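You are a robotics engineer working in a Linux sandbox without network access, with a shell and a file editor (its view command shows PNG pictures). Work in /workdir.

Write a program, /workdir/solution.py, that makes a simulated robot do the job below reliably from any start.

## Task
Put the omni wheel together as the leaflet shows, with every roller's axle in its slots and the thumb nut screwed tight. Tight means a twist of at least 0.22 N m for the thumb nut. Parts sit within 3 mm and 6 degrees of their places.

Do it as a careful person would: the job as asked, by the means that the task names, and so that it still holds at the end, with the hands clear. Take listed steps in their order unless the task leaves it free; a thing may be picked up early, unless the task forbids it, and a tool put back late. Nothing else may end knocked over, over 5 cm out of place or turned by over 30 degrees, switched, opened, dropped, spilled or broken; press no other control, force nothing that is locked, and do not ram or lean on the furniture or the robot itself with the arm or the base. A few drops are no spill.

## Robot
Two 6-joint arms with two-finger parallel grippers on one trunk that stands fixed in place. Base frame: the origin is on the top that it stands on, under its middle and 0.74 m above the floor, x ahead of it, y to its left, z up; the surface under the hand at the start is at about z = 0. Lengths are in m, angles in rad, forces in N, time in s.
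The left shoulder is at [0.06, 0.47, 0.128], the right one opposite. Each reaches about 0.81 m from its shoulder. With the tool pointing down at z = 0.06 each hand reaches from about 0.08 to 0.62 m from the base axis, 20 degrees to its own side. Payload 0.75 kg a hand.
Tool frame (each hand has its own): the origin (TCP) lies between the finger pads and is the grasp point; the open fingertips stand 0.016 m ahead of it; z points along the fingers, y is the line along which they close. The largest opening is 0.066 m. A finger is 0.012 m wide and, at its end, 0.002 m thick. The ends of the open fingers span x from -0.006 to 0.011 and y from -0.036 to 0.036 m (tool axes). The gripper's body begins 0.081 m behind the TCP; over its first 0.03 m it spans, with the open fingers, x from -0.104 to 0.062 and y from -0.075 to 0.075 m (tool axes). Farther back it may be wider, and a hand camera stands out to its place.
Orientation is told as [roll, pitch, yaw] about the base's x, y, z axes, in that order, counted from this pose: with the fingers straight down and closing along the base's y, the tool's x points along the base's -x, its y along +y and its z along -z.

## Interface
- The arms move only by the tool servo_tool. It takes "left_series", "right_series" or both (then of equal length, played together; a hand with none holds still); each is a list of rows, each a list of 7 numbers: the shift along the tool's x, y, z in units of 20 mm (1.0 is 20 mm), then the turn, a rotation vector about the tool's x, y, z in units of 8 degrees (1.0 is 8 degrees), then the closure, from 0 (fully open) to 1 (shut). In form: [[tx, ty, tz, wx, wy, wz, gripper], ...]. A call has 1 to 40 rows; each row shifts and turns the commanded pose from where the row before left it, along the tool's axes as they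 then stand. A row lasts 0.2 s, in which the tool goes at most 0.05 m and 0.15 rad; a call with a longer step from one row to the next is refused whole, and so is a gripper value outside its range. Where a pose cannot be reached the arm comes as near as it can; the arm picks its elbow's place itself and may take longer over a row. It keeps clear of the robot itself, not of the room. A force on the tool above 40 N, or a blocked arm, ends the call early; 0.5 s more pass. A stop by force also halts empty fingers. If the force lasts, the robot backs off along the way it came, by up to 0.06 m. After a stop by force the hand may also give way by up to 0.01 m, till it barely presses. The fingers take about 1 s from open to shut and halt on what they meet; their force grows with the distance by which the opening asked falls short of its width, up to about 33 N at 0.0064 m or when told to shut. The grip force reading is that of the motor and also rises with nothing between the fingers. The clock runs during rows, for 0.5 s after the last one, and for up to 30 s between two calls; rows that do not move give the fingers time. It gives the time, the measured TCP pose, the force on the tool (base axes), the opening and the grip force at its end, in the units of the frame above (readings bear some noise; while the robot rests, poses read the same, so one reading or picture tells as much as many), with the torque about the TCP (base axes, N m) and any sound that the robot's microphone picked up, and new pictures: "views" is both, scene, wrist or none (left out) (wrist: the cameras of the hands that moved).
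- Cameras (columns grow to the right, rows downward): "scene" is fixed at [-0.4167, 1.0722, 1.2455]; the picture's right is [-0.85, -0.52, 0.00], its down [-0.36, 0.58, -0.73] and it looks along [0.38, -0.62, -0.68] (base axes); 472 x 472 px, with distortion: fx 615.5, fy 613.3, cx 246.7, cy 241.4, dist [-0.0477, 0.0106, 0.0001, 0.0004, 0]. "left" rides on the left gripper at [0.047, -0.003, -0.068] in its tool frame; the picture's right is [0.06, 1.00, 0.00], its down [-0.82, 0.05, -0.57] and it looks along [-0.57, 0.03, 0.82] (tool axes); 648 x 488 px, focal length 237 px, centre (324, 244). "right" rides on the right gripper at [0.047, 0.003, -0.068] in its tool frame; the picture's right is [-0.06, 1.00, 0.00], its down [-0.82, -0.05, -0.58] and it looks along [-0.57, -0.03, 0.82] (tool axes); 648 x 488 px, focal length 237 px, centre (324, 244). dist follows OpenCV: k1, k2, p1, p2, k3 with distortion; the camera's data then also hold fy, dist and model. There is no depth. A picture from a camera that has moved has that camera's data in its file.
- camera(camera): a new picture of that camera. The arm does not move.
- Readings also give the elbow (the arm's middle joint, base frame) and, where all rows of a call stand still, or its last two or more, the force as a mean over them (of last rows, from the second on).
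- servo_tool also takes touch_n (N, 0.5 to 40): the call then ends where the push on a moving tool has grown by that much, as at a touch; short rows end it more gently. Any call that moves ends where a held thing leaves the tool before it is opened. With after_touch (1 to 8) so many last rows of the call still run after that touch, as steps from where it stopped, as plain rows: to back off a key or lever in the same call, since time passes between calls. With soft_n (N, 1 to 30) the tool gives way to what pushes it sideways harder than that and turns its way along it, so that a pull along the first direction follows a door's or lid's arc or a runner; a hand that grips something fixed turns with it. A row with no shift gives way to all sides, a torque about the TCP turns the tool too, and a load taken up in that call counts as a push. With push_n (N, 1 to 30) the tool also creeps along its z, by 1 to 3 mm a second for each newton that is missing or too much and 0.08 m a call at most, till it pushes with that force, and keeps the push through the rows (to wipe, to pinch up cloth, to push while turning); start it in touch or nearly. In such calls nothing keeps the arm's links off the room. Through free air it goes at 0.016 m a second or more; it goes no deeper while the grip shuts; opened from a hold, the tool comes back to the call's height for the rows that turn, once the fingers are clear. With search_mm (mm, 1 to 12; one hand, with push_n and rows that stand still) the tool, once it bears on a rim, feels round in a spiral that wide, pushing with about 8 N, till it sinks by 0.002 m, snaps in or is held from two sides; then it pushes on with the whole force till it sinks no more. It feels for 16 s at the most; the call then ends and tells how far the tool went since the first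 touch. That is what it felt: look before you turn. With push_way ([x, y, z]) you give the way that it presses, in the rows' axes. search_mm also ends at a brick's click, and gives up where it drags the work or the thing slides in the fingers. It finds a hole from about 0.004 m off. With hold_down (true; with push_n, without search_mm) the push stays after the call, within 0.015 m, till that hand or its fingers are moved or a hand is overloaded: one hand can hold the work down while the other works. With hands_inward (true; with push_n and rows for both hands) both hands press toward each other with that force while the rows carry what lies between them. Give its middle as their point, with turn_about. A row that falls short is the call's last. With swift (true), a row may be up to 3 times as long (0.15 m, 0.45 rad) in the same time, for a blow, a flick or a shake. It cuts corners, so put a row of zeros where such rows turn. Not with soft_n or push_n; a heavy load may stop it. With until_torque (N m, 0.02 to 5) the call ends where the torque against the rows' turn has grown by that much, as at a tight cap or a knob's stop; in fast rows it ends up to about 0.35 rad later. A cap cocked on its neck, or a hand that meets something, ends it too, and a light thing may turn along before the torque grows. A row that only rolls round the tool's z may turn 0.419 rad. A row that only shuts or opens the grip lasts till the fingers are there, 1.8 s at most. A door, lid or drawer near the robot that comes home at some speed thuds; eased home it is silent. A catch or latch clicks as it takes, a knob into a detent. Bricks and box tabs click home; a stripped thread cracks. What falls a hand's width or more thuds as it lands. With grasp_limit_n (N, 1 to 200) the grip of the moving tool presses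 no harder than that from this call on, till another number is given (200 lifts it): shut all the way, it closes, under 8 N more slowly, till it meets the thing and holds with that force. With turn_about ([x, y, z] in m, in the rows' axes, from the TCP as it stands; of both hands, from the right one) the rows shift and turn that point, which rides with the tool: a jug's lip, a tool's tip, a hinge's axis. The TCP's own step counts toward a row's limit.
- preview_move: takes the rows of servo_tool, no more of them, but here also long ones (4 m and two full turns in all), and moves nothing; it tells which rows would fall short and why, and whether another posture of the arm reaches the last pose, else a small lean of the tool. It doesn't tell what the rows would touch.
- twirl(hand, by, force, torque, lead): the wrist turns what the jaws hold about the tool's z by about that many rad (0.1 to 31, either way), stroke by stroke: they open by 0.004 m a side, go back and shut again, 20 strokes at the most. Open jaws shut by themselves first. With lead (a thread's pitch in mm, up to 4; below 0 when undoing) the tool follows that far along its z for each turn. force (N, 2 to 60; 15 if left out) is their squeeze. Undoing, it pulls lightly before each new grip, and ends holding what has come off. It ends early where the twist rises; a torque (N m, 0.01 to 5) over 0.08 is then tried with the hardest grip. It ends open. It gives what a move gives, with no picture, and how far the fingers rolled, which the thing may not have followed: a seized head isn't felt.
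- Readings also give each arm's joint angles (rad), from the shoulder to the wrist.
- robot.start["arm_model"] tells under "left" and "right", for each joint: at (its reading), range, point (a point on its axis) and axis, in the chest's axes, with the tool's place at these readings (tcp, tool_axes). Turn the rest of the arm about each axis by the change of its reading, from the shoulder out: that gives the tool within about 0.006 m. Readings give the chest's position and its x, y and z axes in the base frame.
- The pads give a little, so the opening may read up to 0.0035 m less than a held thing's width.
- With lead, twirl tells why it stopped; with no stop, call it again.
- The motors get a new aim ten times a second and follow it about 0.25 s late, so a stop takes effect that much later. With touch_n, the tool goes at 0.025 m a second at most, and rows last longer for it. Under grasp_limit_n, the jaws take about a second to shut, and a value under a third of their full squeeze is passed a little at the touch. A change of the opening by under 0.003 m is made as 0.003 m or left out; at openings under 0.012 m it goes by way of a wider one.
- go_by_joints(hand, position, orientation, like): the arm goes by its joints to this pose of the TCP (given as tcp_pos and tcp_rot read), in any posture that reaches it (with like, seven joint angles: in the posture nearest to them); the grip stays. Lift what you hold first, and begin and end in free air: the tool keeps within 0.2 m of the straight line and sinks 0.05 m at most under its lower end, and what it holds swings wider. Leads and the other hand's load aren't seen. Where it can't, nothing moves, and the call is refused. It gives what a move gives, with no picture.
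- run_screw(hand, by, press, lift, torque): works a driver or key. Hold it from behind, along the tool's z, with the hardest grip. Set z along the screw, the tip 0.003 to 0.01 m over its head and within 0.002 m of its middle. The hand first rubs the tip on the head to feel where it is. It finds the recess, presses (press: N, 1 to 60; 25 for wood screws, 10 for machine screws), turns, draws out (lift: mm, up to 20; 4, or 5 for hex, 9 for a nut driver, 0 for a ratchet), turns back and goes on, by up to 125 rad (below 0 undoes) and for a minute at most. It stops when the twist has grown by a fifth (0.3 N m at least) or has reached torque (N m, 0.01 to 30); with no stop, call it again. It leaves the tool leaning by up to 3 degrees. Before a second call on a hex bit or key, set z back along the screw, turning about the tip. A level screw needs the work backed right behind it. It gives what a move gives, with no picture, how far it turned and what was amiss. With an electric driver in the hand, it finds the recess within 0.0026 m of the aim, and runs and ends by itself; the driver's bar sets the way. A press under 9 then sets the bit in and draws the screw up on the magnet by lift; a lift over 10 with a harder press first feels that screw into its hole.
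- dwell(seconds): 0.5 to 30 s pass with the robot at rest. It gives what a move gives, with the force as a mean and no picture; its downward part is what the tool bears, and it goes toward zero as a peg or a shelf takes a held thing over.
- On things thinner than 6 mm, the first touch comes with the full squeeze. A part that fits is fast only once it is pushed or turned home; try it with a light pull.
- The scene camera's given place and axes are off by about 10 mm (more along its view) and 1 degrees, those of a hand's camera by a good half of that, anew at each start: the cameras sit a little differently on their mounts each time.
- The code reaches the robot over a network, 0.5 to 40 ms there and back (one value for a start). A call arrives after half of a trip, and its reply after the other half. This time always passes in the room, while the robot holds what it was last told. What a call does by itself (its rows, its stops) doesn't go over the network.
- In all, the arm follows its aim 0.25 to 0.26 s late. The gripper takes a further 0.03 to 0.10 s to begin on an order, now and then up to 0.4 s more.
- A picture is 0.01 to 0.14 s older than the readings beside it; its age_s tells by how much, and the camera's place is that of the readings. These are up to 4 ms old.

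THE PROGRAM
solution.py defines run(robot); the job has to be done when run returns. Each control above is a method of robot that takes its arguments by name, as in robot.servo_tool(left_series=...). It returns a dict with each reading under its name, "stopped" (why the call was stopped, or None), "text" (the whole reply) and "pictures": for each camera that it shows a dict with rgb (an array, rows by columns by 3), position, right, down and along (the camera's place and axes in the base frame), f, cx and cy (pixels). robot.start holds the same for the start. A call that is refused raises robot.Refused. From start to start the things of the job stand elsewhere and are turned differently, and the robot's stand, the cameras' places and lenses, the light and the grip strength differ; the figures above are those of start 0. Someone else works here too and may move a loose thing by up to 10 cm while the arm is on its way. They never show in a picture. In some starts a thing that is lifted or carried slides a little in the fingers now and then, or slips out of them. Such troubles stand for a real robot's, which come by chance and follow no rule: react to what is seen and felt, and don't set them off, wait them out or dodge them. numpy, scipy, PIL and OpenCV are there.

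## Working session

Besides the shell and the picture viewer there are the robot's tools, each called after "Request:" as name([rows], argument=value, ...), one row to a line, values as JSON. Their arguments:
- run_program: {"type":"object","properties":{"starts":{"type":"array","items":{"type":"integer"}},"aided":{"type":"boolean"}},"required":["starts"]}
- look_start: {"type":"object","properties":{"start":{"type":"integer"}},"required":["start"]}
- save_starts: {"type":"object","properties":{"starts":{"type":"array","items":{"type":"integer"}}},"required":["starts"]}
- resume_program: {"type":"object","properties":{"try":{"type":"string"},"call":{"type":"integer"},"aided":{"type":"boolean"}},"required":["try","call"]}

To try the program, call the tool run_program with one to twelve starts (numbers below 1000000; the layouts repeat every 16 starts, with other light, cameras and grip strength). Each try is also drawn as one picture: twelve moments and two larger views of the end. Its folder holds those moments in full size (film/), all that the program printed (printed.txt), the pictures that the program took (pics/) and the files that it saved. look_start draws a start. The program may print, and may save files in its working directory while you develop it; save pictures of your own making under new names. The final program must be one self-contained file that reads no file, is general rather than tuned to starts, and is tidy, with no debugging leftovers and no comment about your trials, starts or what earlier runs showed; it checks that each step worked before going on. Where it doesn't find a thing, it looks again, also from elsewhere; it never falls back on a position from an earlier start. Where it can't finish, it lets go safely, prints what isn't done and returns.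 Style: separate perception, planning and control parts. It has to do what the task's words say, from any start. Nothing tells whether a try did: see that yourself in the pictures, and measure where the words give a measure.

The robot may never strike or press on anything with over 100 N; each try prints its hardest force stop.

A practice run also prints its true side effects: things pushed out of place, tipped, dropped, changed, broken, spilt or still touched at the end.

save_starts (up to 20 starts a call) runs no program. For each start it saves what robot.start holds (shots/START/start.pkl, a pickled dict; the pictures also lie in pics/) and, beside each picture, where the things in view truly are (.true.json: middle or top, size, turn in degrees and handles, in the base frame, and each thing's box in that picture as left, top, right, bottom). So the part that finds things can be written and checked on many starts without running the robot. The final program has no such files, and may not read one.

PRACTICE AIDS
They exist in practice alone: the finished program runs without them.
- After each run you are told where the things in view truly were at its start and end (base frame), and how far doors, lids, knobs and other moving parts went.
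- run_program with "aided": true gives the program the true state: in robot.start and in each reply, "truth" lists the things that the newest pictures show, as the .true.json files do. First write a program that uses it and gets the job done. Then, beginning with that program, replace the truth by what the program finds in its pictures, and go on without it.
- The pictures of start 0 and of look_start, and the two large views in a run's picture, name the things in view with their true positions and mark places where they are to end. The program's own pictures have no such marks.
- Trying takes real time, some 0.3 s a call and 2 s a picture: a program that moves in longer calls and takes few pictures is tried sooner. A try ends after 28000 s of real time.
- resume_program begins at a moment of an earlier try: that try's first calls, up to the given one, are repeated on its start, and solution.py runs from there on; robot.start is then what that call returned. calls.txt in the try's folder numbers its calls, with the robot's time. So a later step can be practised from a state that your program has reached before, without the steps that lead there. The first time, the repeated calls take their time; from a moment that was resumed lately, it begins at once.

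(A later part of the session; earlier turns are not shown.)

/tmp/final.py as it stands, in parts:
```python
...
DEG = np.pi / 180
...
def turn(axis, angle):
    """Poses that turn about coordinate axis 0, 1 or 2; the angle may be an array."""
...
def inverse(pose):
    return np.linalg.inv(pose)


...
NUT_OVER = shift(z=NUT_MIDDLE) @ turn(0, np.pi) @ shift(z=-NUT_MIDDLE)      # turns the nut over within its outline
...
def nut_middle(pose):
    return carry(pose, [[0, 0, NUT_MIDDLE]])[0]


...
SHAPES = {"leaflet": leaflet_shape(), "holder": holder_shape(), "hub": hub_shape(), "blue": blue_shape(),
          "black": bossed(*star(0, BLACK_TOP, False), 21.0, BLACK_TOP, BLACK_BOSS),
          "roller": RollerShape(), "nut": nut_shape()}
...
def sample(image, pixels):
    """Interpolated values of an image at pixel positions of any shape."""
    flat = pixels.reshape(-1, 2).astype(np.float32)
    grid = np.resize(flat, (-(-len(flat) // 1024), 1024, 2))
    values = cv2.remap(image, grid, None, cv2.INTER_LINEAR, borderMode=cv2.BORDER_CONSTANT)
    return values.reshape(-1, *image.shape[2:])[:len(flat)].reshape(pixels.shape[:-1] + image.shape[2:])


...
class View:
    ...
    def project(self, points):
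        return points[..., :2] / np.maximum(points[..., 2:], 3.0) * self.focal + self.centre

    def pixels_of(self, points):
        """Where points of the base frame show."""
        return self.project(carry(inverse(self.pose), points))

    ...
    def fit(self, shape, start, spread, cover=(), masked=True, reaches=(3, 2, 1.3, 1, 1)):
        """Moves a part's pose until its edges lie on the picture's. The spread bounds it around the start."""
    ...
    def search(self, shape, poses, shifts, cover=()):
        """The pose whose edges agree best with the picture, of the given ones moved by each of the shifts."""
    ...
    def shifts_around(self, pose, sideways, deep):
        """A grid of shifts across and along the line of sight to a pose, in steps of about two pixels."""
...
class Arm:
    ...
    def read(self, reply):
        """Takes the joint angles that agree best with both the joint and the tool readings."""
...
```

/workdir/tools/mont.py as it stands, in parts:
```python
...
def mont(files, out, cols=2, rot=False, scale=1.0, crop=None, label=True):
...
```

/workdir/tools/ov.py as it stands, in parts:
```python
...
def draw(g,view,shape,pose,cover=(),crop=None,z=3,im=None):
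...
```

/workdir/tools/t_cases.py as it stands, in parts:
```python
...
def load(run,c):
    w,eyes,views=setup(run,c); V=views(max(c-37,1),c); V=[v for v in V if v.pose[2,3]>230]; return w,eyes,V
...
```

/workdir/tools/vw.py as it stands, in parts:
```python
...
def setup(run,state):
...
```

View /workdir/view/a.png

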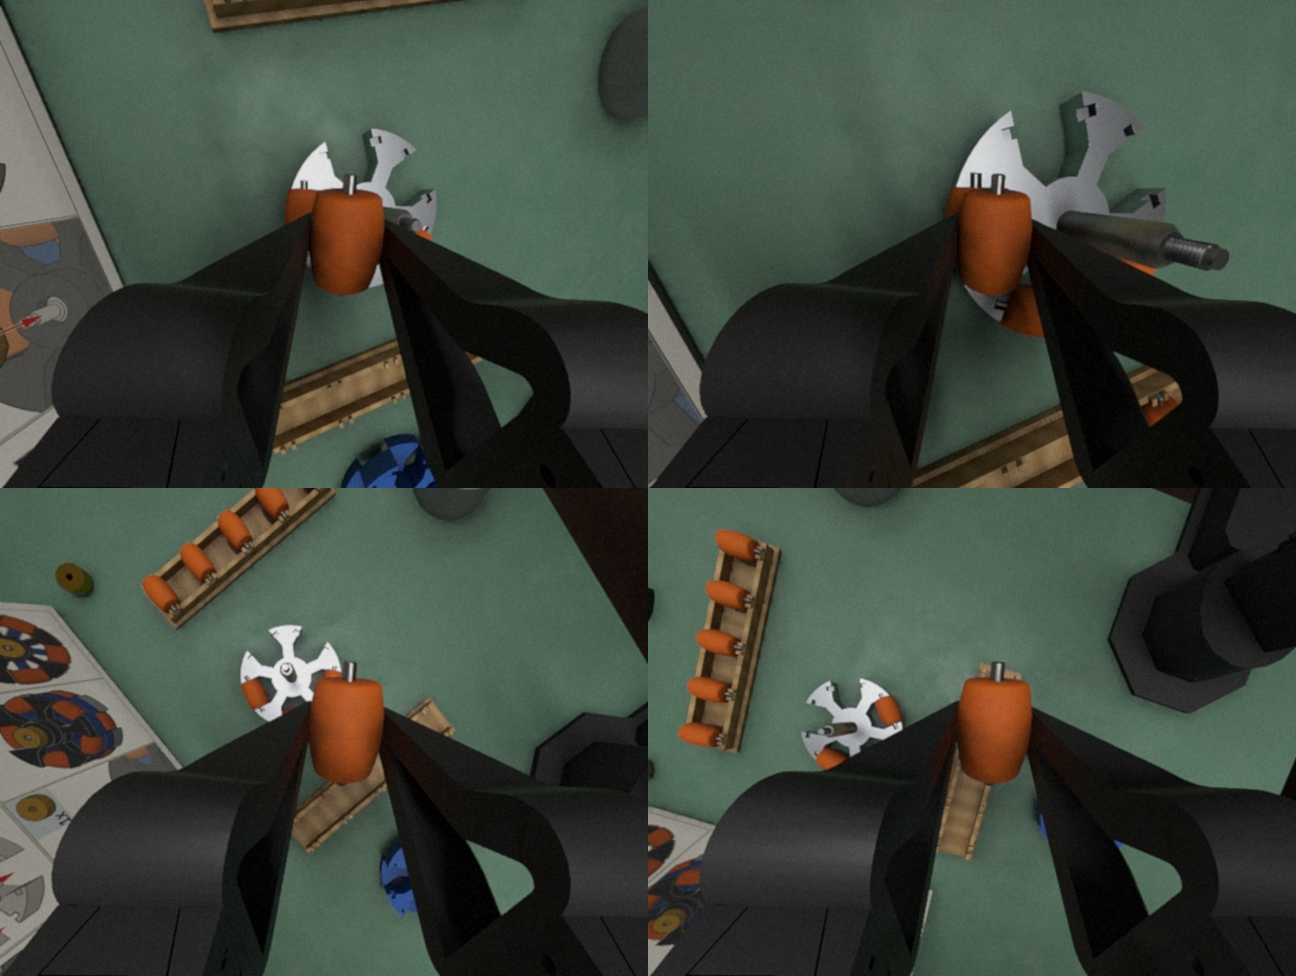

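```bash
cd /workdir; sed -n 1,75p src/b_parts.py; grep -n "seated\|SETBACK\|survey" runs/037_start321/notes.txt | head -12; python3 - <<'EOF'
import glob,re,numpy as np
rows=[]
for f in sorted(glob.glob('/workdir/runs/03[1-7]_*/notes.txt')):
    for l in open(f):
        if ' seated ' in l:
            m=re.findall(r'-?\d+\.\d*',l.split('seated')[1])
            if len(m)==6: rows.append((f.split('/')[-2],l.split()[0],*map(float,m)))
            else: print(f,l.strip())
a=np.array([r[2:] for r in rows]); print(len(a),a.mean(0).round(2),a.std(0).round(2))
for r in rows:
    if abs(r[3])>3.5 or abs(r[4])>3.5 or r[7]>0.8 or abs(r[6])>2: print(r)
EOF
```

```text
# ======================================================================================
# Models of the parts; each has its own axis as z, and a star has a pocket on its x axis
# ======================================================================================

STEP = 72 * DEG                    # from one pocket to the next
RIM, CORE = 64.0, 25.0
SPOKE_HALF, POCKET_HALF = 6.4, 18.6
SLOT_RADIUS, SLOT_HALF, SLOT_END, SLOT_DEPTH = 52.0, 2.83, 25.1, 5.4
BARREL, BARREL_END, BARREL_HALF, FILLET = 14.0, 11.55, 18.0, 1.95
AXLE, AXLE_HALF = 2.4, 24.5
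HUB_TOP, POST_RADIUS, POST_TOP, STUD_TOP = 18.25, 7.95, 71.15, 84.1
BLUE_STEP, BLUE_TOP, BLUE_BOSS = 11.2, 29.55, 40.65
BLACK_TOP, BLACK_BOSS = 11.3, 23.4
BORE = 8.2
NUT_RADIUS, COLLAR_RADIUS = 17.0, 11.0
NUT_COLLAR, NUT_MIDDLE, NUT_TOP = 4.0, 9.0, 14.0
PITCH, THREAD_START = 1.25, 7.5    # of the stud, and how far above its place the nut takes the thread
LEAFLET_HALF, LEAFLET_DEPTH, LEAFLET_HEIGHT = 210.0, 193.0, 265.0
HOLDER_BOARD, HOLDER_SEAT = 4.0, 21.0        # heights of a holder's floor and of a roller's axis in it
HOLDER_RADIUS = 38.0                         # of a pillar round one seat of a holder
SLOTTED_TOP = {"hub": HUB_TOP, "blue": BLUE_TOP}
HEIGHT = {"hub": HUB_TOP, "blue": BLUE_BOSS, "black": BLACK_BOSS, "nut": NUT_TOP}
ON_HUB = {"hub": np.eye(4), "blue": shift(z=HUB_TOP) @ turn(2, STEP / 2),
          "black": shift(z=HUB_TOP + BLUE_TOP) @ turn(2, STEP / 2), "nut": shift(z=POST_TOP)}
LYING = turn(1, np.pi / 2)         # from a roller's site, whose x is along the axle and whose z is up
NUT_OVER = shift(z=NUT_MIDDLE) @ turn(0, np.pi) @ shift(z=-NUT_MIDDLE)      # turns the nut over within its outline
NUT_ON_EDGE = shift(z=NUT_RADIUS * np.cos(15 * DEG)) @ turn(1, np.pi / 2) @ turn(2, 15 * DEG) @ shift(z=-NUT_MIDDLE)
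NUT_UPSIDE_DOWN = shift(z=-NUT_COLLAR) @ NUT_OVER


def seat(name, pocket):
    """A roller's site in a slotted star's own axes; its y points to the post."""
    return turn(2, pocket * STEP) @ shift(SLOT_RADIUS, 0, SLOTTED_TOP[name] - SLOT_DEPTH + AXLE) @ turn(2, np.pi / 2)


def site_of(roller):
    axle = roller[:3, 2]
    across = unit(np.cross(UP, axle))
    return pose_of(np.c_[axle, across, np.cross(axle, across)], roller[:3, 3])


def nut_middle(pose):
    return carry(pose, [[0, 0, NUT_MIDDLE]])[0]


def stroke(start, end, count):
    """Points and directions along a straight edge, short of its corners."""
    start, end = np.array(start, float), np.array(end, float)
    margin = min(0.25, 0.8 / np.linalg.norm(end - start))
    share = margin + (1 - 2 * margin) * (np.arange(count) + 0.5) / count
    return np.c_[start + np.outer(share, end - start), np.tile(unit(end - start), (count, 1))]


def ring(radius, z, count, start=0.0, end=2 * np.pi):
    """Points and directions along a level arc."""
    a = start + (end - start) * (np.arange(count) + 0.5) / count
    return np.c_[radius * np.cos(a), radius * np.sin(a), np.full(count, z), -np.sin(a), np.cos(a), 0 * a]


def prism(outline, low, high):
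    return np.array([[x, y, z] for x, y in outline for z in (low, high)], float)


def polygon(radius, corners):
    a = np.arange(corners) * 2 * np.pi / corners
    return radius * np.c_[np.cos(a), np.sin(a)]


class Shape:
    """A rigid part: sharp edges, round flanks (rows of z, radius, slope) and convex blocks."""

    orange = False

    def __init__(self, edges, blocks, flanks=()):
        self.edges = np.vstack(edges)
78:30 48s survey [] set()
96:56 124s seated [-0. -0. -1.]deg [ 0.3  0.1 -0.7]
112:80 169s seated [ 0.1 -1.1 -0. ]deg [ 0.9  0.3 -1.5]
128:105 221s seated [-0.1 -5.2 -2.3]deg [-0.2 -0.1  1.2]
142:137 282s SETBACK the left arm refused: row 1 steps farther than a row can; nothing moved
219:161 328s survey [] {4}
226:171 364s seated [ 0.1 -0.4 -0.6]deg [ 0.7  0.9 -0.8]
242:203 422s seated [-0.   0.9 -0.5]deg [ 0.4 -0.2 -0.3]
258:232 478s seated [-0.   0.   0.2]deg [-0.1  0.1 -1.2]
297:295 598s seated [-0.1 -0.7  0.6]deg [-0.6 -0.  -0.4]
313:328 652s seated [-0.   1.1  0.2]deg [ 0.2  0.5 -0.6]
329:351 697s seated [-0.1  1.3 -1.1]deg [-0.4  0.1 -1.1]
668 [-0.03  0.03 -0.04  0.03  0.15 -0.72] [0.07 1.43 0.74 0.52 0.27 0.55]
('031_start100', '244', -0.1, 0.8, -0.1, -0.0, -0.4, 0.9)
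('031_start111', '316', -0.3, 4.3, 2.7, -0.8, -0.1, 1.4)
('032_start207', '68', 0.0, 4.4, 1.4, -1.5, 1.2, -3.0)
('032_start208', '219', -0.2, -0.9, -1.4, 1.0, -0.1, 1.5)
('032_start208', '273', -0.2, -0.0, -1.5, 0.8, -0.4, 0.9)
('032_start218', '44', -0.0, 3.6, -0.0, -0.2, 0.3, -1.7)
('034_start321', '277', 0.0, 3.6, 0.4, 0.1, 0.2, -1.1)
('034_start330', '323', -0.4, -3.4, -2.0, 1.9, -0.2, 1.6)
('034_start332', '189', -0.1, -2.6, -2.2, 1.0, -0.4, 1.4)
('034_start334', '113', -0.0, 4.1, 1.1, -1.5, 0.6, -2.0)
('035_start321', '121', 0.0, 3.7, 0.1, 0.1, -0.2, -1.0)
('035_start330', '376', -0.3, -4.3, -2.3, 1.3, -0.3, 1.5)
('036_start412', '78', -0.1, -3.9, -0.7, -0.3, -0.1, -0.6)
('036_start415', '53', 0.0, -3.7, -0.3, 1.2, -0.0, -1.8)
('036_start422', '65', -0.0, 4.8, 0.2, 0.2, 0.3, -1.0)
('037_start321', '105', -0.1, -5.2, -2.3, -0.2, -0.1, 1.2)
('037_start324', '337', -0.2, -1.8, -0.6, -0.1, -0.3, 1.2)
('037_start330', '245', -0.1, 0.7, 0.5, -0.4, 0.2, 0.9)
('037_start330', '347', -0.4, -4.2, -2.2, 1.6, -0.2, 1.6)
```

```bash
cd /workdir; python3 - <<'EOF'
import pickle,numpy as np,re
cases=[('031_start111',316),('032_start208',219),('034_start330',323),('034_start332',189),('035_start330',376),('037_start321',105),('037_start324',337),('037_start330',347)]
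for run,c in cases:
    print('=====',run,c)
    L=open(f'runs/{run}/notes.txt').read().splitlines()
    i=[k for k,l in enumerate(L) if l.startswith(f'{c} ') and 'seated' in l][0]
    for l in L[i-6:i+22]:
        if re.search(' (D|D0|A0|seated|next|pick|SETBACK|roller) ',l): print('   ',l[:150])
    log=pickle.load(open(f'runs/{run}/log.pkl','rb'))
    t=log[c-1][2].get('truth') or log[c][2].get('truth')
    if t:
        for x in t:
            if x['name']=='roller' and (abs(x['centre'][2]-0.021)>0.0005): print('      truth',x['name'],x['centre'],x.get('tilt'),x.get('turn'))
EOF
```

```text
===== 031_start111 316
    311 594s D0 [1.4 0.2 1.1]
    312 595s D [1.1 0.2 0.8]
    316 600s roller  0.94/68
    316 600s seated [-0.3  4.3  2.7]deg [-0.8 -0.1  1.4]
    316 600s next roller right 0.50 True
    318 604s roller  0.93/68
    323 611s pick roller [0.2 1.1 0.1]deg [0.1 0.3 0.1]
    329 622s load roller 0.45/23
    330 624s A0 [ 0.2  0.7 11.7]
    340 637s D0 [ 0.   0.1 -0.3]
    340 637s D [ 0.   0.1 -0.3]
    344 643s roller  0.86/64
    344 643s seated [-0.2  2.9  1.2]deg [-0.6 -0.1  0.8]
    344 643s next black right 0.73 True
    347 652s pick black [ 0.1  0.4 -0. ]deg [-0.7  0.4 -0.5]
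===== 032_start208 219
    215 422s D0 [1.  0.2 0. ]
    215 422s D [1.  0.2 0. ]
    219 428s roller  0.89/64
    219 428s seated [-0.2 -0.9 -1.4]deg [ 1.  -0.1  1.5]
    219 428s next roller left 0.45 True
    221 434s roller  0.97/84
    225 441s pick roller [-0.3 -0.   0.3]deg [0.1 0.3 0.1]
    231 453s load roller 0.96/48
    232 456s A0 [-0.5 -1.4  9.8]
    239 466s D0 [-1.5  0.3  0.3]
    239 466s D [-1.5  0.3  0.3]
    243 472s roller  0.93/68
    243 472s seated [-0.  -2.3  0. ]deg [ 0.1  0.3 -0.9]
    243 472s next roller left 0.50 True
    245 480s roller  0.92/66
    249 486s pick roller [ 0.3 -0.2  0.6]deg [-0.8 -0.5  0.2]
    255 497s load roller 0.92/49
===== 034_start330 323
    316 642s D0 [-0.2  0.1  2.7]
    319 645s D [-0.1  0.   2.2]
    323 651s roller  0.96/68
    323 651s seated [-0.4 -3.4 -2. ]deg [ 1.9 -0.2  1.6]
    323 651s next roller left 1.23 True
    326 662s roller  1.00/84
    331 669s pick roller [-0.2  0.5  0.1]deg [ 0.4  0.  -0.3]
    337 680s load roller 0.88/45
    338 683s A0 [ 0.6 -0.3 10.3]
    345 693s D0 [-0.2  0.4 -0.6]
    345 693s D [-0.2  0.4 -0.6]
    349 699s roller  0.92/76
    349 699s seated [-0.1 -0.7 -0.6]deg [-0.   0.5 -0.8]
    349 699s next black right 0.58 True
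    355 718s pick black [-0.   0.1  0.2]deg [ 0.8 -0.1 -0.2]
      truth roller [0.325, -0.069, 0.045] 90 None
      truth roller [0.323, -0.131, 0.045] 90 None
      truth roller [0.417, -0.103, 0.045] 90 None
      truth roller [0.382, -0.052, 0.045] 90 None
      truth roller [0.408, -0.072, 0.015] 90 None
      truth roller [0.349, -0.151, 0.015] 90 None
      truth roller [0.35, -0.052, 0.015] 90 None
      truth roller [0.38, -0.152, 0.045] 90 None
      truth roller [0.407, -0.133, 0.015] 90 None
      truth roller [0.314, -0.101, 0.015] 90 None
===== 034_start332 189
    185 407s D0 [ 0.2 -0.2  0.1]
    185 407s D [ 0.2 -0.2  0.1]
    189 412s roller  0.86/63
    189 412s seated [-0.1 -2.6 -2.2]deg [ 1.  -0.4  1.4]
    189 412s next roller left 0.47 True
    191 416s roller  0.90/76
    193 420s pick roller [ 0.2  0.2 -0.2]deg [0.6 0.6 1. ]
    199 431s load roller 0.96/48
    200 434s A0 [ 1.3 -0.8 12.6]
    209 446s D0 [ 0.1 -0.1 -0.4]
    209 446s D [ 0.1 -0.1 -0.4]
    213 452s roller  0.98/81
    213 452s seated [-0.1  3.4  0.9]deg [ 0.5 -0.2 -0.5]
    213 452s next roller left 0.56 True
    215 459s roller  0.91/79
    216 462s pick roller [ 0.3 -0.1  0.1]deg [1.  0.1 0. ]
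      truth roller [0.2, 0.049, 0.045] 90 None
      truth roller [0.228, 0.034, 0.015] 90 None
      truth roller [0.169, 0.046, 0.015] 90 None
      truth roller [0.236, -0.027, 0.015] 90 None
      truth roller [0.139, -0.008, 0.015] 90 None
      truth roller [0.18, -0.053, 0.015] 90 None
===== 035_start330 376
    369 733s D0 [0.4 0.4 1.5]
    372 736s D [-0.6  1.1  1.2]
    376 742s roller  0.97/69
    376 742s seated [-0.3 -4.3 -2.3]deg [ 1.3 -0.3  1.5]
    376 742s next roller left 1.29 True
    380 753s roller  0.95/80
    381 757s pick roller [-0.   0.1  0.2]deg [ 0.1 -0.3 -0.3]
    387 768s load roller 0.94/48
    388 770s A0 [ 1.1  0.4 10.4]
    396 782s D0 [-1.1  0.3  0.2]
    396 782s D [-1.1  0.3  0.2]
    400 788s roller  0.94/79
    400 788s seated [-0.2 -0.1 -0.1]deg [-0.4  0.6 -1. ]
    400 788s next black right 0.98 True
    407 808s pick black [0.1 0.  0.2]deg [ 0.  -0.6  0.2]
      truth roller [0.417, -0.105, 0.045] 90 None
      truth roller [0.323, -0.132, 0.045] 90 None
      truth roller [0.326, -0.07, 0.045] 90 None
      truth roller [0.384, -0.054, 0.045] 90 None
      truth roller [0.409, -0.074, 0.015] 90 None
      truth roller [0.348, -0.152, 0.015] 90 None
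      truth roller [0.352, -0.053, 0.015] 90 None
      truth roller [0.38, -0.153, 0.045] 90 None
      truth roller [0.406, -0.135, 0.015] 90 None
      truth roller [0.314, -0.101, 0.015] 90 None
===== 037_start321 105
    100 214s D0 [ 0.2 -0.4  1.3]
    101 215s D [-0.  -0.5  0.9]
    105 221s roller  0.99/83
    105 221s seated [-0.1 -5.2 -2.3]deg [-0.2 -0.1  1.2]
    105 221s next roller left 1.16 True
    109 232s roller  0.94/95
    112 238s pick roller [0.1 0.4 0.1]deg [ 0.8 -0.7  0.7]
    119 256s load roller 0.78/38
    120 260s A0 [-0.2 -6.2 25.2]
    134 279s D0 [ -4.2 -10.6  23.1]
    137 282s D [ -3.3 -14.5  20.6]
    137 282s SETBACK the left arm refused: row 1 steps farther than a row can; nothing moved
      truth roller [0.372, 0.067, 0.018] 96 None
      truth roller [0.347, 0.124, 0.015] 90 None
      truth roller [0.286, 0.118, 0.015] 90 None
===== 037_start324 337
    333 692s D0 [1.1 0.5 0.7]
    333 692s D [1.1 0.5 0.7]
    337 698s roller  0.90/76
    337 698s seated [-0.2 -1.8 -0.6]deg [-0.1 -0.3  1.2]
    337 698s next roller right 2.76 True
    341 717s roller  0.94/78
    349 727s pick roller [ 0.2  1.4 -0.9]deg [ 2.8 -0.4 -2.1]
    356 752s load roller 0.68/36
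    357 755s A0 [ 0.7 -0.4 12.3]
    364 766s D0 [ 0.5  0.3 -0. ]
    364 766s D [ 0.5  0.3 -0. ]
    368 771s roller  0.97/74
    368 771s seated [-0.1  1.5  1.2]deg [-0.6  0.2  0.4]
    368 771s next black right 0.59 True
    377 793s pick black [-0.1 -0.2 -0. ]deg [-0.6  0.6  0.5]
      truth roller [0.157, -0.087, 0.015] 90 None
      truth roller [0.107, -0.051, 0.015] 90 None
      truth roller [0.077, -0.061, 0.045] 90 None
      truth roller [0.157, -0.119, 0.045] 90 None
      truth roller [0.137, -0.061, 0.045] 90 None
      truth roller [0.077, -0.145, 0.015] 90 None
      truth roller [0.138, -0.145, 0.015] 90 None
      truth roller [0.058, -0.088, 0.015] 90 None
      truth roller [0.059, -0.12, 0.045] 90 None
      truth roller [0.107, -0.155, 0.045] 90 None
===== 037_start330 347
    340 672s D0 [-0.1  0.7  1.5]
    343 675s D [-0.   0.7  1.2]
    347 681s roller  0.94/68
    347 681s seated [-0.4 -4.2 -2.2]deg [ 1.6 -0.2  1.6]
    347 681s next roller left 1.28 True
    351 692s roller  0.98/80
    352 696s pick roller [0.  0.  0.4]deg [ 0.7 -0.1  0.1]
    358 706s load roller 0.90/45
    359 709s A0 [0.7 0.5 9.9]
    365 719s D0 [-0.4 -0.6  0. ]
    365 719s D [-0.4 -0.6  0. ]
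    369 725s roller  0.95/82
    369 725s seated [-0.2 -0.7 -0.3]deg [ 0.6  0.5 -0.4]
    369 725s next black right 0.58 True
    380 748s pick black [ 0.1  0.3 -0.1]deg [ 1.   0.1 -0.6]
      truth roller [0.418, -0.105, 0.045] 90 None
      truth roller [0.323, -0.131, 0.045] 90 None
      truth roller [0.325, -0.07, 0.045] 90 None
      truth roller [0.384, -0.054, 0.045] 90 None
      truth roller [0.409, -0.074, 0.015] 90 None
      truth roller [0.348, -0.151, 0.015] 90 None
      truth roller [0.352, -0.052, 0.015] 90 None
      truth roller [0.38, -0.152, 0.045] 90 None
      truth roller [0.314, -0.1, 0.015] 90 None
      truth roller [0.407, -0.135, 0.015] 90 None
```

```bash
cd /workdir; python3 - <<'EOF'
import glob,re,numpy as np
for key in ('A0','A','B'):
    rows=[]
    for f in sorted(glob.glob('/workdir/runs/03[1-7]_*/notes.txt')):
        for l in open(f):
            if f' {key} [' in l:
                m=re.findall(r'-?\d+\.\d*',l.split(f' {key} ')[1])
                rows.append((f.split('/')[-2],l.split()[0],*map(float,m[:3])))
    a=np.array([r[2:] for r in rows]); print(key,len(a),a.mean(0).round(2),a.std(0).round(2))
    print([r for r in rows if r[4]>15.5])
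EOF
grep -h "SETBACK" runs/03[1267]_*/notes.txt | sed 's/^[0-9]* [0-9]*s //' | cut -c1-90 | sed 's/row [0-9]*/row N/' | sort | uniq -c | sort -rn
```

```text
A0 675 [ 0.08 -0.22 11.12] [0.9  0.92 1.15]
[('037_start321', '120', -0.2, -6.2, 25.2)]
A 675 [ 1.000e-02 -1.000e-02  1.291e+01] [0.44 0.43 0.69]
[('034_start327', '286', -0.6, 0.6, 16.1), ('037_start321', '128', -2.8, -5.3, 24.8)]
B 675 [ 0.19 -0.03 12.73] [2.   0.47 0.84]
[('031_start107', '153', 1.8, 0.5, 15.6), ('037_start321', '133', -1.5, -5.4, 24.8)]
     22 SETBACK dropped on purpose
     14 SETBACK the nut is not where it was
      6 SETBACK the nut is not on the stud
      5 SETBACK the nut lies the other way up
      4 SETBACK the left arm was stopped: stopped in row N (left hand): the held thing left the to
      4 SETBACK no arm can take up the fallen nut
      3 SETBACK the right arm was stopped: stopped in row N (right hand): the held thing left the 
      2 SETBACK the wheel is not where it was
      2 SETBACK the right arm was stopped: stopped in row N (right hand): the held thing left the
      2 SETBACK the nut sits askew in the fingers
      2 SETBACK the nut does not take the thread
      2 SETBACK the fingers do not get down to the nut
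      1 SETBACK the roller is not properly in the hand
      1 SETBACK the left arm refused: row N steps farther than a row can; nothing moved
      1 SETBACK the fingers have missed the nut
      1 SETBACK the fingers do not get down to the black
      1 SETBACK the blue is not where it was
```

```bash
cd /workdir; grep -n "NUT\|SETBACK\|DROP\|rescue\|fallen parts" runs/037_start323/notes.txt | cut -c1-230 | grep -v "^.*array(\[\[" | head -50; grep -n "NUT\|SETBACK\|DROP\|rescue" runs/037_start327/notes.txt | cut -c1-230
```

```text
72:30 48s fallen parts {}
73:30 48s NUT (array([ 296.2, -348. ,    9. ]), 0) true [(array([ 294., -347.,    7.]), 0)]
278:374 729s DROP [ 291.4 -183.9  110.8] 75.07 wheel [273.6  31.1]
279:376 731s SETBACK dropped on purpose
316:405 784s fallen parts {}
317:405 784s NUT (array([ 244.7, -193.3,    9. ]), 0) true [(array([ 243., -192.,    7.]), 180)]
320:412 811s DROP [251.8   6.6 110.1] 79.68 wheel [272.7  31.4]
321:414 812s SETBACK dropped on purpose
469:479 958s NUT (array([259.3,  -7.3,  65.5]), 29) true [(array([258.,  -8.,  63.]), 28)]
470:479 958s SETBACK no arm can take up the fallen nut
615:544 1110s NUT (array([260. ,  -7.7,  65. ]), 29) true [(array([258.,  -8.,  63.]), 28)]
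616:544 1110s SETBACK no arm can take up the fallen nut
765:609 1262s NUT (array([260.3,  -8.9,  65.5]), 29) true [(array([258.,  -8.,  63.]), 28)]
766:609 1262s SETBACK no arm can take up the fallen nut
909:674 1413s NUT (array([260.6,  -9.3,  66.7]), 29) true [(array([258.,  -8.,  63.]), 28)]
911:679 1438s rescue nut left 2.37 [258.9 -10.   56.9] 14.29
952:728 1523s fallen parts {}
953:728 1523s NUT (array([109.8, 130.9,   9. ]), 0) true [(array([109., 131.,   7.]), 0)]
80:30 48s NUT (array([ 489.2, -184.1,    9. ]), 0) true [(array([ 487., -190.,    7.]), 0)]
164:166 343s SETBACK the left arm was stopped: stopped in row 6 (left hand): the held thing left the tool; the commanded pose is now the measured one
235:196 396s NUT (array([ 489.2, -184.8,    9. ]), 0) true [(array([ 487., -190.,    7.]), 0)]
360:384 789s DROP [258.2  -6.6 108.7] 84.62 wheel [196.2  53.6]
361:386 791s SETBACK dropped on purpose
517:451 936s NUT (array([232. , -17.8,  16.8]), 93) true [(array([231., -18.,  17.]), 90)]
519:454 961s SETBACK the nut lies the other way up
521:458 976s rescue nut right 6.02 [229.4  -8.6  17.1] 89.97
565:502 1059s NUT (array([ 409.3, -291.6,    9. ]), 0) true [(array([ 406., -296.,    7.]), 0)]
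568:512 1087s DROP [244.8  29.8 108.8] 62.75 wheel [195.8  53.9]
569:514 1088s SETBACK dropped on purpose
732:578 1226s NUT (array([237.4,  49.7,  64.7]), 30) true [(array([238.,  46.,  63.]), 29)]
733:578 1226s SETBACK no arm can take up the fallen nut
889:641 1376s NUT (array([238.3,  50.5,  66. ]), 29) true [(array([238.,  46.,  63.]), 29)]
891:644 1401s rescue nut left 2.16 [239.2  51.8  60.9] 21.19
935:689 1486s NUT (array([339.4, 300.2,   9. ]), 0) true [(array([341., 296.,   7.]), 0)]
```

```bash
cd /workdir; sed -n 279,322p runs/037_start323/notes.txt | cut -c1-160 | grep -v "star\|roller"; grep -n "def either_way_up" -A42 src/c_perception.py; cat tools/vw.py; ls runs/037_start323/*.pkl | tr '\n' ' '
```

```text
376 731s SETBACK dropped on purpose
405 784s nut  0.76/79
405 784s nut  0.38/20
405 784s nut  0.10/16
405 784s nut  1.00/82
405 784s nut  0.37/46
405 784s nut  0.15/19
405 784s nut  0.96/79
405 784s nut  0.23/21
405 784s nut  0.22/13
405 784s nut  0.78/111
405 784s nut  0.30/25
405 784s nut  0.34/27
405 784s nut  0.26/17
405 784s nut  0.38/19
405 784s nut  0.16/21
405 784s nut  0.22/24
405 784s nut  0.31/34
405 784s nut  0.29/31
405 784s nut  0.44/46
405 784s nut  0.20/18
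405 784s nut  0.23/16
405 784s nut  0.20/23
405 784s nut  0.23/24
405 784s nut  0.34/40
405 784s survey [] set()
405 784s fallen parts {}
405 784s NUT (array([ 244.7, -193.3,    9. ]), 0) true [(array([ 243., -192.,    7.]), 180)]
408 794s nut  0.96/73
409 798s pick nut [ 0.1  0.2 -0.1]deg [-0.9  0.  -0.3]
412 811s DROP [251.8   6.6 110.1] 79.68 wheel [272.7  31.4]
414 812s SETBACK dropped on purpose
188:    def either_way_up(self, found, spread):
189-        """A fit of the nut, or of the nut turned over if that explains more edges; only its collar tells."""
190-        over = self.fit(SHAPES["nut"], found.pose @ NUT_OVER, spread)
191-        better = max(found, over, key=lambda fit: fit.count * fit.support ** 0.7)
192-        return replace(better, support=max(found.support, over.support))
193-
194-    def search(self, shape, poses, shifts, cover=()):
195-        """The pose whose edges agree best with the picture, of the given ones moved by each of the shifts."""
196-        best, best_score = poses[0], -np.inf
197-        for pose in poses:
198-            seen = np.flatnonzero(self.visible(shape, pose, cover))
199-            if len(seen) < 12:
200-                continue
201-            points, directions = (part[seen[::1 + len(seen) // 130]] for part in shape.contour(inverse(pose)[:3, 3]))
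202-            normals = self.normals(pose, points, directions)[1]
203-            pixels = self.project(carry(pose, points) + shifts[:, None])
204-            if shape.orange:
205-                agreement = self.orange_step(pixels, normals)
206-            else:
207-                nx, ny = normals.T
208-                agreement = (sample(self.grain, pixels) * np.c_[nx * nx - ny * ny, 2 * nx * ny]).sum(2)
209-            score = agreement.sum(1) / (len(points) + 15)
210-            if score.max() > best_score:
211-                best, best_score = shift(*shifts[score.argmax()]) @ pose, score.max()
212-        return best
213-
214-    def shifts_around(self, pose, sideways, deep):
215-        """A grid of shifts across and along the line of sight to a pose, in steps of about two pixels."""
216-        sight, distance = unit(pose[:3, 3]), np.linalg.norm(pose[:3, 3])
217-        right = unit(np.cross([0, 1, 0], sight))
218-        step = max(2.2 * pose[2, 3] / self.focal, sideways / 9)
219-        across = np.arange(-np.ceil(sideways / step), np.ceil(sideways / step) + 1) * step
220-        along = np.linspace(-deep, deep, 1 + 2 * int(deep / (0.03 * distance) + 0.5)) * (deep > 0.015 * distance)
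221-        return np.array(list(product(across, across, along))) @ np.array([right, np.cross(sight, right), sight])
222-
223-    def from_above(self, mask, height):
224-        """A mask of the picture as a map of the work area on a level plane; rows are y, columns x."""
225-        x0, x1, y0, y1 = WORK_AREA
226-        plane = np.array([[MAP_CELL, 0, x0], [0, MAP_CELL, y0], [0, 0, height], [0, 0, 1]])
227-        lens = np.array([[self.focal, 0, self.centre[0]], [0, self.focal, self.centre[1]], [0, 0, 1]])
228-        mapping = lens @ (inverse(self.pose) @ plane)[:3]
229-        size = int((x1 - x0) / MAP_CELL), int((y1 - y0) / MAP_CELL)
230-        depth = mapping[2, 0] * np.arange(size[0]) + mapping[2, 1] * np.arange(size[1])[:, None] + mapping[2, 2]
# views of a recorded run, with the current source
from ov import *
import re,os
g=code(); g['note']=lambda *a:None; globals().update({k:v for k,v in g.items() if not k.startswith('__')})
np.set_printoptions(precision=1,suppress=True,linewidth=200)
class U(pickle.Unpickler):
    def find_class(s,m,n): return g[n] if n in g and m in('solution','__main__','builtins') and n[0].isupper() else super().find_class(m,n)
def setup(run,state):
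    run='/workdir/runs/'+run; L=pickle.load(open(run+'/log.pkl','rb'))
    fs=sorted(glob.glob(run+'/state_*.pkl'),key=lambda f:int(re.findall(r'(\d+)\.pkl',f)[0])); f=[f for f in fs if int(re.findall(r'(\d+)\.pkl',f)[0])<=state][-1]
    d=pickle.load(open(f,'rb')); eyes={}; arms={}
    for s,h in d['hands'].items():
        e=eyes[s]=Eye.__new__(Eye); vars(e).update(h['eye']); a=arms[s]=Arm.__new__(Arm); vars(a).update(h['arm'])
    w=World(list(eyes.values())); vars(w).update(d['world']); vars(w.calibration).update(d['cal'])
    if w.holder_seats and w.holder_seats[0].shape==(2,):
        H=np.array(w.holder_seats); w.holder_seats=[shift(*p,21)@turn(2,heading(H[np.argsort(np.linalg.norm(H-p,axis=1))[1]]-p)+np.pi/2) for p in H]
    def views(lo,hi):
        V=[]
        for i in range(lo,hi+1):
            for s in L[i][2]['pictures']:
                r=full(run,i,L); arms[s].read(r); v=View(r['pictures'][s],arms[s].joints,arms[s].opening,eyes[s]); v.truth=r.get('truth',[]); v.call=i; V.append(v)
        return V
    return w,eyes,views
def fresh(run):
    run='/workdir/runs/'+run; L=pickle.load(open(run+'/log.pkl','rb'))
    class R: start=full(run,0,L)
    arms={s:Arm(R,s) for s in SIDES}; eyes={s:Eye(arms[s],R.start['pictures'][s]) for s in SIDES}
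    def views(lo,hi):
        V=[]
        for i in range(lo,hi+1):
            for s in L[i][2]['pictures']:
                r=full(run,i,L); arms[s].read(r); v=View(r['pictures'][s],arms[s].joints,arms[s].opening,eyes[s]); v.truth=r.get('truth',[]); v.call=i; v.side=s; V.append(v)
        return V
    V=views(1,20)
    for s in SIDES:
        own=[v for v in V if v.side==s]; eyes[s].mount=find_mount(own); eyes[s].table_tint=find_table_tint(own)
    w=World(list(eyes.values())); w.survey(V); return w,eyes,views
runs/037_start323/log.pkl runs/037_start323/state_116.pkl runs/037_start323/state_146.pkl runs/037_start323/state_176.pkl runs/037_start323/state_205.pkl runs/037_start323/state_234.pkl runs/037_start323/state_256.pkl runs/037_start323/state_283.pkl runs/037_start323/state_30.pkl runs/037_start323/state_313.pkl runs/037_start323/state_339.pkl runs/037_start323/state_363.pkl runs/037_start323/state_405.pkl runs/037_start323/state_479.pkl runs/037_start323/state_544.pkl runs/037_start323/state_60.pkl runs/037_start323/state_609.pkl runs/037_start323/state_674.pkl runs/037_start323/state_728.pkl runs/037_start323/state_746.pkl runs/037_start323/state_92.pkl 
```

```bash
cd /workdir; for f in runs/03[4-7]_*/notes.txt; do grep -H " NUT " $f | python3 -c "
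import sys,re
for l in sys.stdin:
    m=re.search(r'NUT \(array\(\[(.*?)\]\), (\d+)\) true \[\(array\(\[(.*?)\]\), (\d+)\)',l)
    if m and int(m.group(4))>5 and float(m.group(3).split(',')[2])<12: print(l.split('/')[1],l.split(':')[1].split()[0],m.group(1),m.group(2),'true',m.group(4), 'WRONG' if abs(int(m.group(2))-int(m.group(4)))>45 else '')
"; done
```

```text
034_start324 1146  177.5, -402.8,    9.  0 true 180 WRONG
034_start324 1171  178., -402.,    9. 0 true 180 WRONG
034_start326 414 270. , -36.4,   5.  180 true 180 
034_start327 601 339.7, 154.5,   5.  180 true 180 
034_start332 420  318.2, -112.1,    5.  180 true 169 
034_start332 441  317.7, -112.4,    5.  180 true 169 
035_start324 445 214.9, -47.4,   5.  180 true 180 
035_start324 547 307.7,  82.3,   9.  0 true 180 WRONG
037_start322 427 406.9, -41.7,   5.  180 true 180 
037_start323 405  244.7, -193.3,    9.  0 true 180 WRONG
037_start324 436  267.4, -115.7,    5.  180 true 168 
037_start324 549 249.3, -90.3,   9.  0 true 180 WRONG
037_start325 367 195.4, -65.1,   5.  180 true 180 
037_start329 382 359.1, 107.5,   5.  180 true 180 
037_start330 443  260.2, -133.4,    9.  0 true 180 WRONG
037_start331 446 145.3, -40.9,   5.  180 true 180 
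```

```bash
cd /workdir/tools; cat ov.py | head -50; grep -n "nut" ../src/b_parts.py | head -20; grep -n "def nut_shape" -A22 ../src/b_parts.py; sed -n 100,187p ../src/c_perception.py
```

```text
import sys,time; sys.path[:0]=['/workdir/tools']
from replay import *; from mont import mont
def code(run=None):
    g={}
    src=open(run+'/solution.py').read() if run else ''.join(open(f).read() for f in sorted(glob.glob('/workdir/src/[a-g]_*.py')))
    exec(compile(src.replace("open('notes.txt','w')","open('/tmp/notes.txt','w')"),'sol','exec'),g); return g
def draw(g,view,shape,pose,cover=(),crop=None,z=3,im=None):
    import cv2
    if im is None: im=cv2.resize(np.clip(255*(view.rgb/255.)**.7,0,255).astype(np.uint8),None,fx=z,fy=z,interpolation=cv2.INTER_CUBIC)
    seen=view.visible(shape,pose,cover); P,D=(x[seen] for x in shape.contour(np.linalg.inv(pose)[:3,3])); px,n,_=view.normals(pose,P,D)
    if len(px):
        o,s=view.nearest_edges(px,n,1,shape.orange)
        for p,a,b in zip(px,o,s): cv2.circle(im,tuple(np.round(((p+.5)*z-.5)*8).astype(int)),10,(0,255,0) if abs(a)<.6 and b>5 else ((255,0,0) if b>5 else (0,120,255)),-1,cv2.LINE_AA,3)
    return im
17:PITCH, THREAD_START = 1.25, 7.5    # of the stud, and how far above its place the nut takes the thread
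22:HEIGHT = {"hub": HUB_TOP, "blue": BLUE_BOSS, "black": BLACK_BOSS, "nut": NUT_TOP}
24:          "black": shift(z=HUB_TOP + BLUE_TOP) @ turn(2, STEP / 2), "nut": shift(z=POST_TOP)}
26:NUT_OVER = shift(z=NUT_MIDDLE) @ turn(0, np.pi) @ shift(z=-NUT_MIDDLE)      # turns the nut over within its outline
42:def nut_middle(pose):
182:def nut_shape():
206:          "roller": RollerShape(), "nut": nut_shape()}
182:def nut_shape():
183-    corners = polygon(NUT_RADIUS, 12)
184-    edges = [stroke([*corners[k - 1], z], [*corners[k], z], 4) for k in range(12) for z in (NUT_COLLAR, NUT_TOP)]
185-    edges += [stroke([*c, NUT_COLLAR], [*c, NUT_TOP], 3) for c in corners]
186-    edges += [ring(4.2, z, 14) for z in (0, NUT_TOP)] + [ring(COLLAR_RADIUS, z, 30) for z in (0, NUT_COLLAR)]
187-    return Shape(edges, [prism(corners, NUT_COLLAR, NUT_TOP), prism(polygon(COLLAR_RADIUS, 18), 0, NUT_COLLAR)])
188-
189-
190-def leaflet_shape():
191-    """The leaflet stands like a tent; its origin is the middle of its front foot and x points behind it."""
192-    left, right = ([(0, y, 0), (LEAFLET_DEPTH / 2, y, LEAFLET_HEIGHT), (LEAFLET_DEPTH, y, 0)]
193-                   for y in (LEAFLET_HALF, -LEAFLET_HALF))
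194-    edges = [stroke(left[0], right[0], 60), stroke(*left[:2], 30), stroke(*right[:2], 30)]
195-    return Shape(edges, [np.array(left + right)])
196-
197-
198-def holder_shape():
199-    """One seat of a holder, in the axes of a roller's site: a board with a wall under each end of the axle."""
200-    boxes = ((-30, 30), (-HOLDER_SEAT, -15)), ((-25, -19), (-15, 1)), ((19, 25), (-15, 1))
201-    return Shape([np.empty((0, 6))], [prism(product(across, (-30, 30)), *up) for across, up in boxes])
202-
203-
204-SHAPES = {"leaflet": leaflet_shape(), "holder": holder_shape(), "hub": hub_shape(), "blue": blue_shape(),
        red, blue = np.moveaxis(self.tint - self.eye.table_tint, -1, 0)
        return (np.clip((red - 0.55) / 0.35, 0, 1) * np.clip((-blue - 0.1) / 0.3, 0, 1)).astype(np.float32)

    def orange_step(self, pixels, normals, depths=(2,)):
        """How much more orange the picture is inside an outline, at any of these depths, than just outside."""
        inside = np.max([sample(self.orangeness, pixels - depth * normals) for depth in depths], 0)
        return inside - sample(self.orangeness, pixels + 2 * normals)

    @cached_property
    def grain(self):
        """Edge direction of every pixel, as a vector of twice its angle; weak edges are short."""
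        gx, gy = (cv2.Sobel(self.image, -1, *order) / 8 for order in ((1, 0), (0, 1)))
        xx, yy, xy = (gx * gx).sum(2), (gy * gy).sum(2), (gx * gy).sum(2)
        return cv2.GaussianBlur(np.dstack([xx - yy, 2 * xy]) / (xx + yy + 80)[..., None], (0, 0), 1.3)

    def normals(self, pose, points, directions):
        """Pixels of edge points, the edges' outward normals, and the pixels that a millimetre of edge takes."""
        pixels = self.project(carry(pose, points))
        along = self.project(carry(pose, points + directions)) - pixels
        normals = unit(along)[..., ::-1] * [-1, 1]
        inward = ((pixels - self.project(pose[:3, 3])) * normals).sum(1) < 0
        return pixels, np.where(inward[:, None], -normals, normals), np.linalg.norm(along, axis=-1)

    def visible(self, shape, pose, cover=(), masked=True):
        """Which of a part's contour points show. The cover lists other shapes with their poses."""
        eye = inverse(pose)[:3, 3]
        points, directions = shape.contour(eye)
        pixels, _, length = self.normals(pose, points, directions)
        seen = (pixels > 4).all(1) & (pixels < np.array(self.rgb.shape[1::-1]) - 5).all(1)
        seen &= length * carry(pose, points)[:, 2] / self.focal > 0.2
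        if masked:
            seen &= sample(self.clear, pixels) > 0.5
        for other, where, grow in [(shape, pose, -0.3)] + [(*item, 1.0) for item in cover]:
            if seen.any():
                local = inverse(where)
                seen[seen] = ~other.hides(carry(local @ pose, points[seen]), local[:3, 3], grow)
        return seen

    def nearest_edges(self, pixels, normals, reach, orange):
        """Offset along each normal to the likeliest edge, or outline of something orange, and its strength."""
        offsets = np.arange(-1, 1.001, 1 / (2 * np.ceil(2.2 * reach + 1))) * np.ceil(2.2 * reach + 1)
        line = pixels[:, None] + normals[:, None] * offsets[:, None]
        beside = normals[:, None, ::-1] * [-1, 1]
        profile = sum(sample(self.image, line + k * beside) for k in (-1, 0, 1)) / 3
        slope = np.linalg.norm(profile[:, 2:] - profile[:, :-2], axis=2)
        before, here, after = slope[:, :-2], slope[:, 1:-1], slope[:, 2:]
        peak = (here > before) & (here >= after)
        place = offsets[2:-2] + peak * 0.25 * (before - after) / np.minimum(before - 2 * here + after, -1e-6)
        if orange:
            step = self.orange_step(line[:, 2:-2], normals[:, None], depths=(2, 4))
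            here = np.minimum(here, 40) * np.clip(2 * step - 0.4, 0, 1)
        best = np.arange(len(pixels)), (here * peak * np.exp(-0.5 * (place / reach) ** 2)).argmax(1)
        return place[best], (here * peak)[best]

    def fit(self, shape, start, spread, cover=(), masked=True, reaches=(3, 2, 1.3, 1, 1)):
        """Moves a part's pose until its edges lie on the picture's. The spread bounds it around the start."""
        pose, prior = start, np.diag(1 / np.asarray(spread, float) ** 2)
        for stage, reach in enumerate(reaches):
            if stage % 2 == 0:
                seen = self.visible(shape, pose, cover, masked)
            if seen.sum() < 12:
                return Fit(pose, np.zeros((6, 6)), 0.0, 0)
            points, directions = (part[seen] for part in shape.contour(inverse(pose)[:3, 3]))
            pixels, normals, _ = self.normals(pose, points, directions)
            offsets, strength = self.nearest_edges(pixels, normals, reach, shape.orange)
            targets = pixels + normals * offsets[:, None]
            trust = (strength > 5) * strength ** 2 / (strength ** 2 + 15 ** 2)
            for _ in range(3):
                placed = carry(pose, points)
                miss = ((targets - self.project(placed)) * normals).sum(1)
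                depth = np.maximum(placed[:, 2:], 3.0)
                pull = np.c_[normals, -(normals * placed[:, :2] / depth).sum(1)] * self.focal / depth @ pose[:3, :3]
                rows = np.c_[np.cross(points, pull), pull]
                weight = trust / (1 + (miss / (0.5 * reach)) ** 2) / 0.7 ** 2
                certainty = rows.T @ (rows * weight[:, None])
                pose = pose @ twisted(np.linalg.solve(
                    certainty + prior, rows.T @ (weight * miss) + prior @ twist_between(pose, start)))
        tolerance = np.maximum(0.6, (0.45 if shape.orange else 0.25) * self.focal / depth[:, 0])
        agree = (strength > 5) & (np.abs(miss) < tolerance + 0.8 * sample(self.glare, pixels))
        return Fit(pose, certainty, float(agree.mean()), int(agree.sum()))

    def firm_fit(self, shape, start, spread, cover=()):
        """A fit that is taken up again, with a longer reach, if it has come to rest beside the edges."""
        found = self.fit(shape, start, spread, cover)
        if not 0.25 < found.support < 0.8:
            return found
        return max(found, self.fit(shape, found.pose, spread, cover, reaches=LONG_REACH), key=lambda fit: fit.support)
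```

```bash
cd /workdir/tools; cat > t_z.py <<'EOF'
from vw import *
import cv2
w,eyes,views=setup('037_start323',405)
V=views(377,412); print([(v.call) for v in V])
ims=[]
for v in V[-1:]+V[:-1]:
    pose=w.nut; turned=inverse(v.pose)@pose@turn(2,np.array([0,10,20])*DEG); spread=[0.03,0.03,0.2,10,10,10]
    if not (sample(v.clear,v.pixels_of(nut_middle(pose)[None]))>0.5): continue
    start=v.search(SHAPES['nut'],turned,v.shifts_around(turned[0],12,12))
    a=v.fit(SHAPES['nut'],start,spread); b=v.fit(SHAPES['nut'],a.pose@NUT_OVER,spread)
    print(v.call,a.support,a.count,b.support,b.count,nut_middle(v.pose@a.pose),nut_middle(v.pose@b.pose),np.linalg.norm(a.pose[:3,3]))
    c=v.project(nut_middle(a.pose)); z=4
    raw=cv2.resize(np.clip(255*(v.rgb/255.)**.7,0,255).astype(np.uint8),None,fx=z,fy=z,interpolation=cv2.INTER_CUBIC)
    for im in (raw,draw(g,v,SHAPES['nut'],a.pose,z=z),draw(g,v,SHAPES['nut'],b.pose,z=z)):
        im=np.pad(im,((200,200),(200,200),(0,0))); x,y=(c*z).astype(int); ims.append(im[y:y+400,x:x+400])
mont(ims[:9],'/workdir/view/a.png',cols=3)
EOF
python3 t_z.py
```

```text
[383, 386, 389, 392, 396, 399, 402, 405, 408]
408 0.9605263157894737 73 0.7024793388429752 85 [ 245.3 -192.7    6.4] [ 245.3 -192.7    6.3] 118.90154207400447
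383 0.7596153846153846 79 0.6214285714285714 87 [ 245.  -192.6    6.9] [ 244.9 -192.7    6.2] 327.60966733679055
386 1.0 82 0.5899280575539568 82 [ 244.9 -193.7   13.7] [ 245.  -193.7   13.9] 309.277086994376
389 0.9634146341463414 79 0.6888888888888889 93 [ 244.8 -193.7   12.9] [ 244.8 -193.6   12.9] 326.1492120898172
392 0.7798165137614679 85 0.7032258064516129 109 [ 245.5 -193.     6. ] [ 245.5 -193.2    6.5] 420.0647132345609
```

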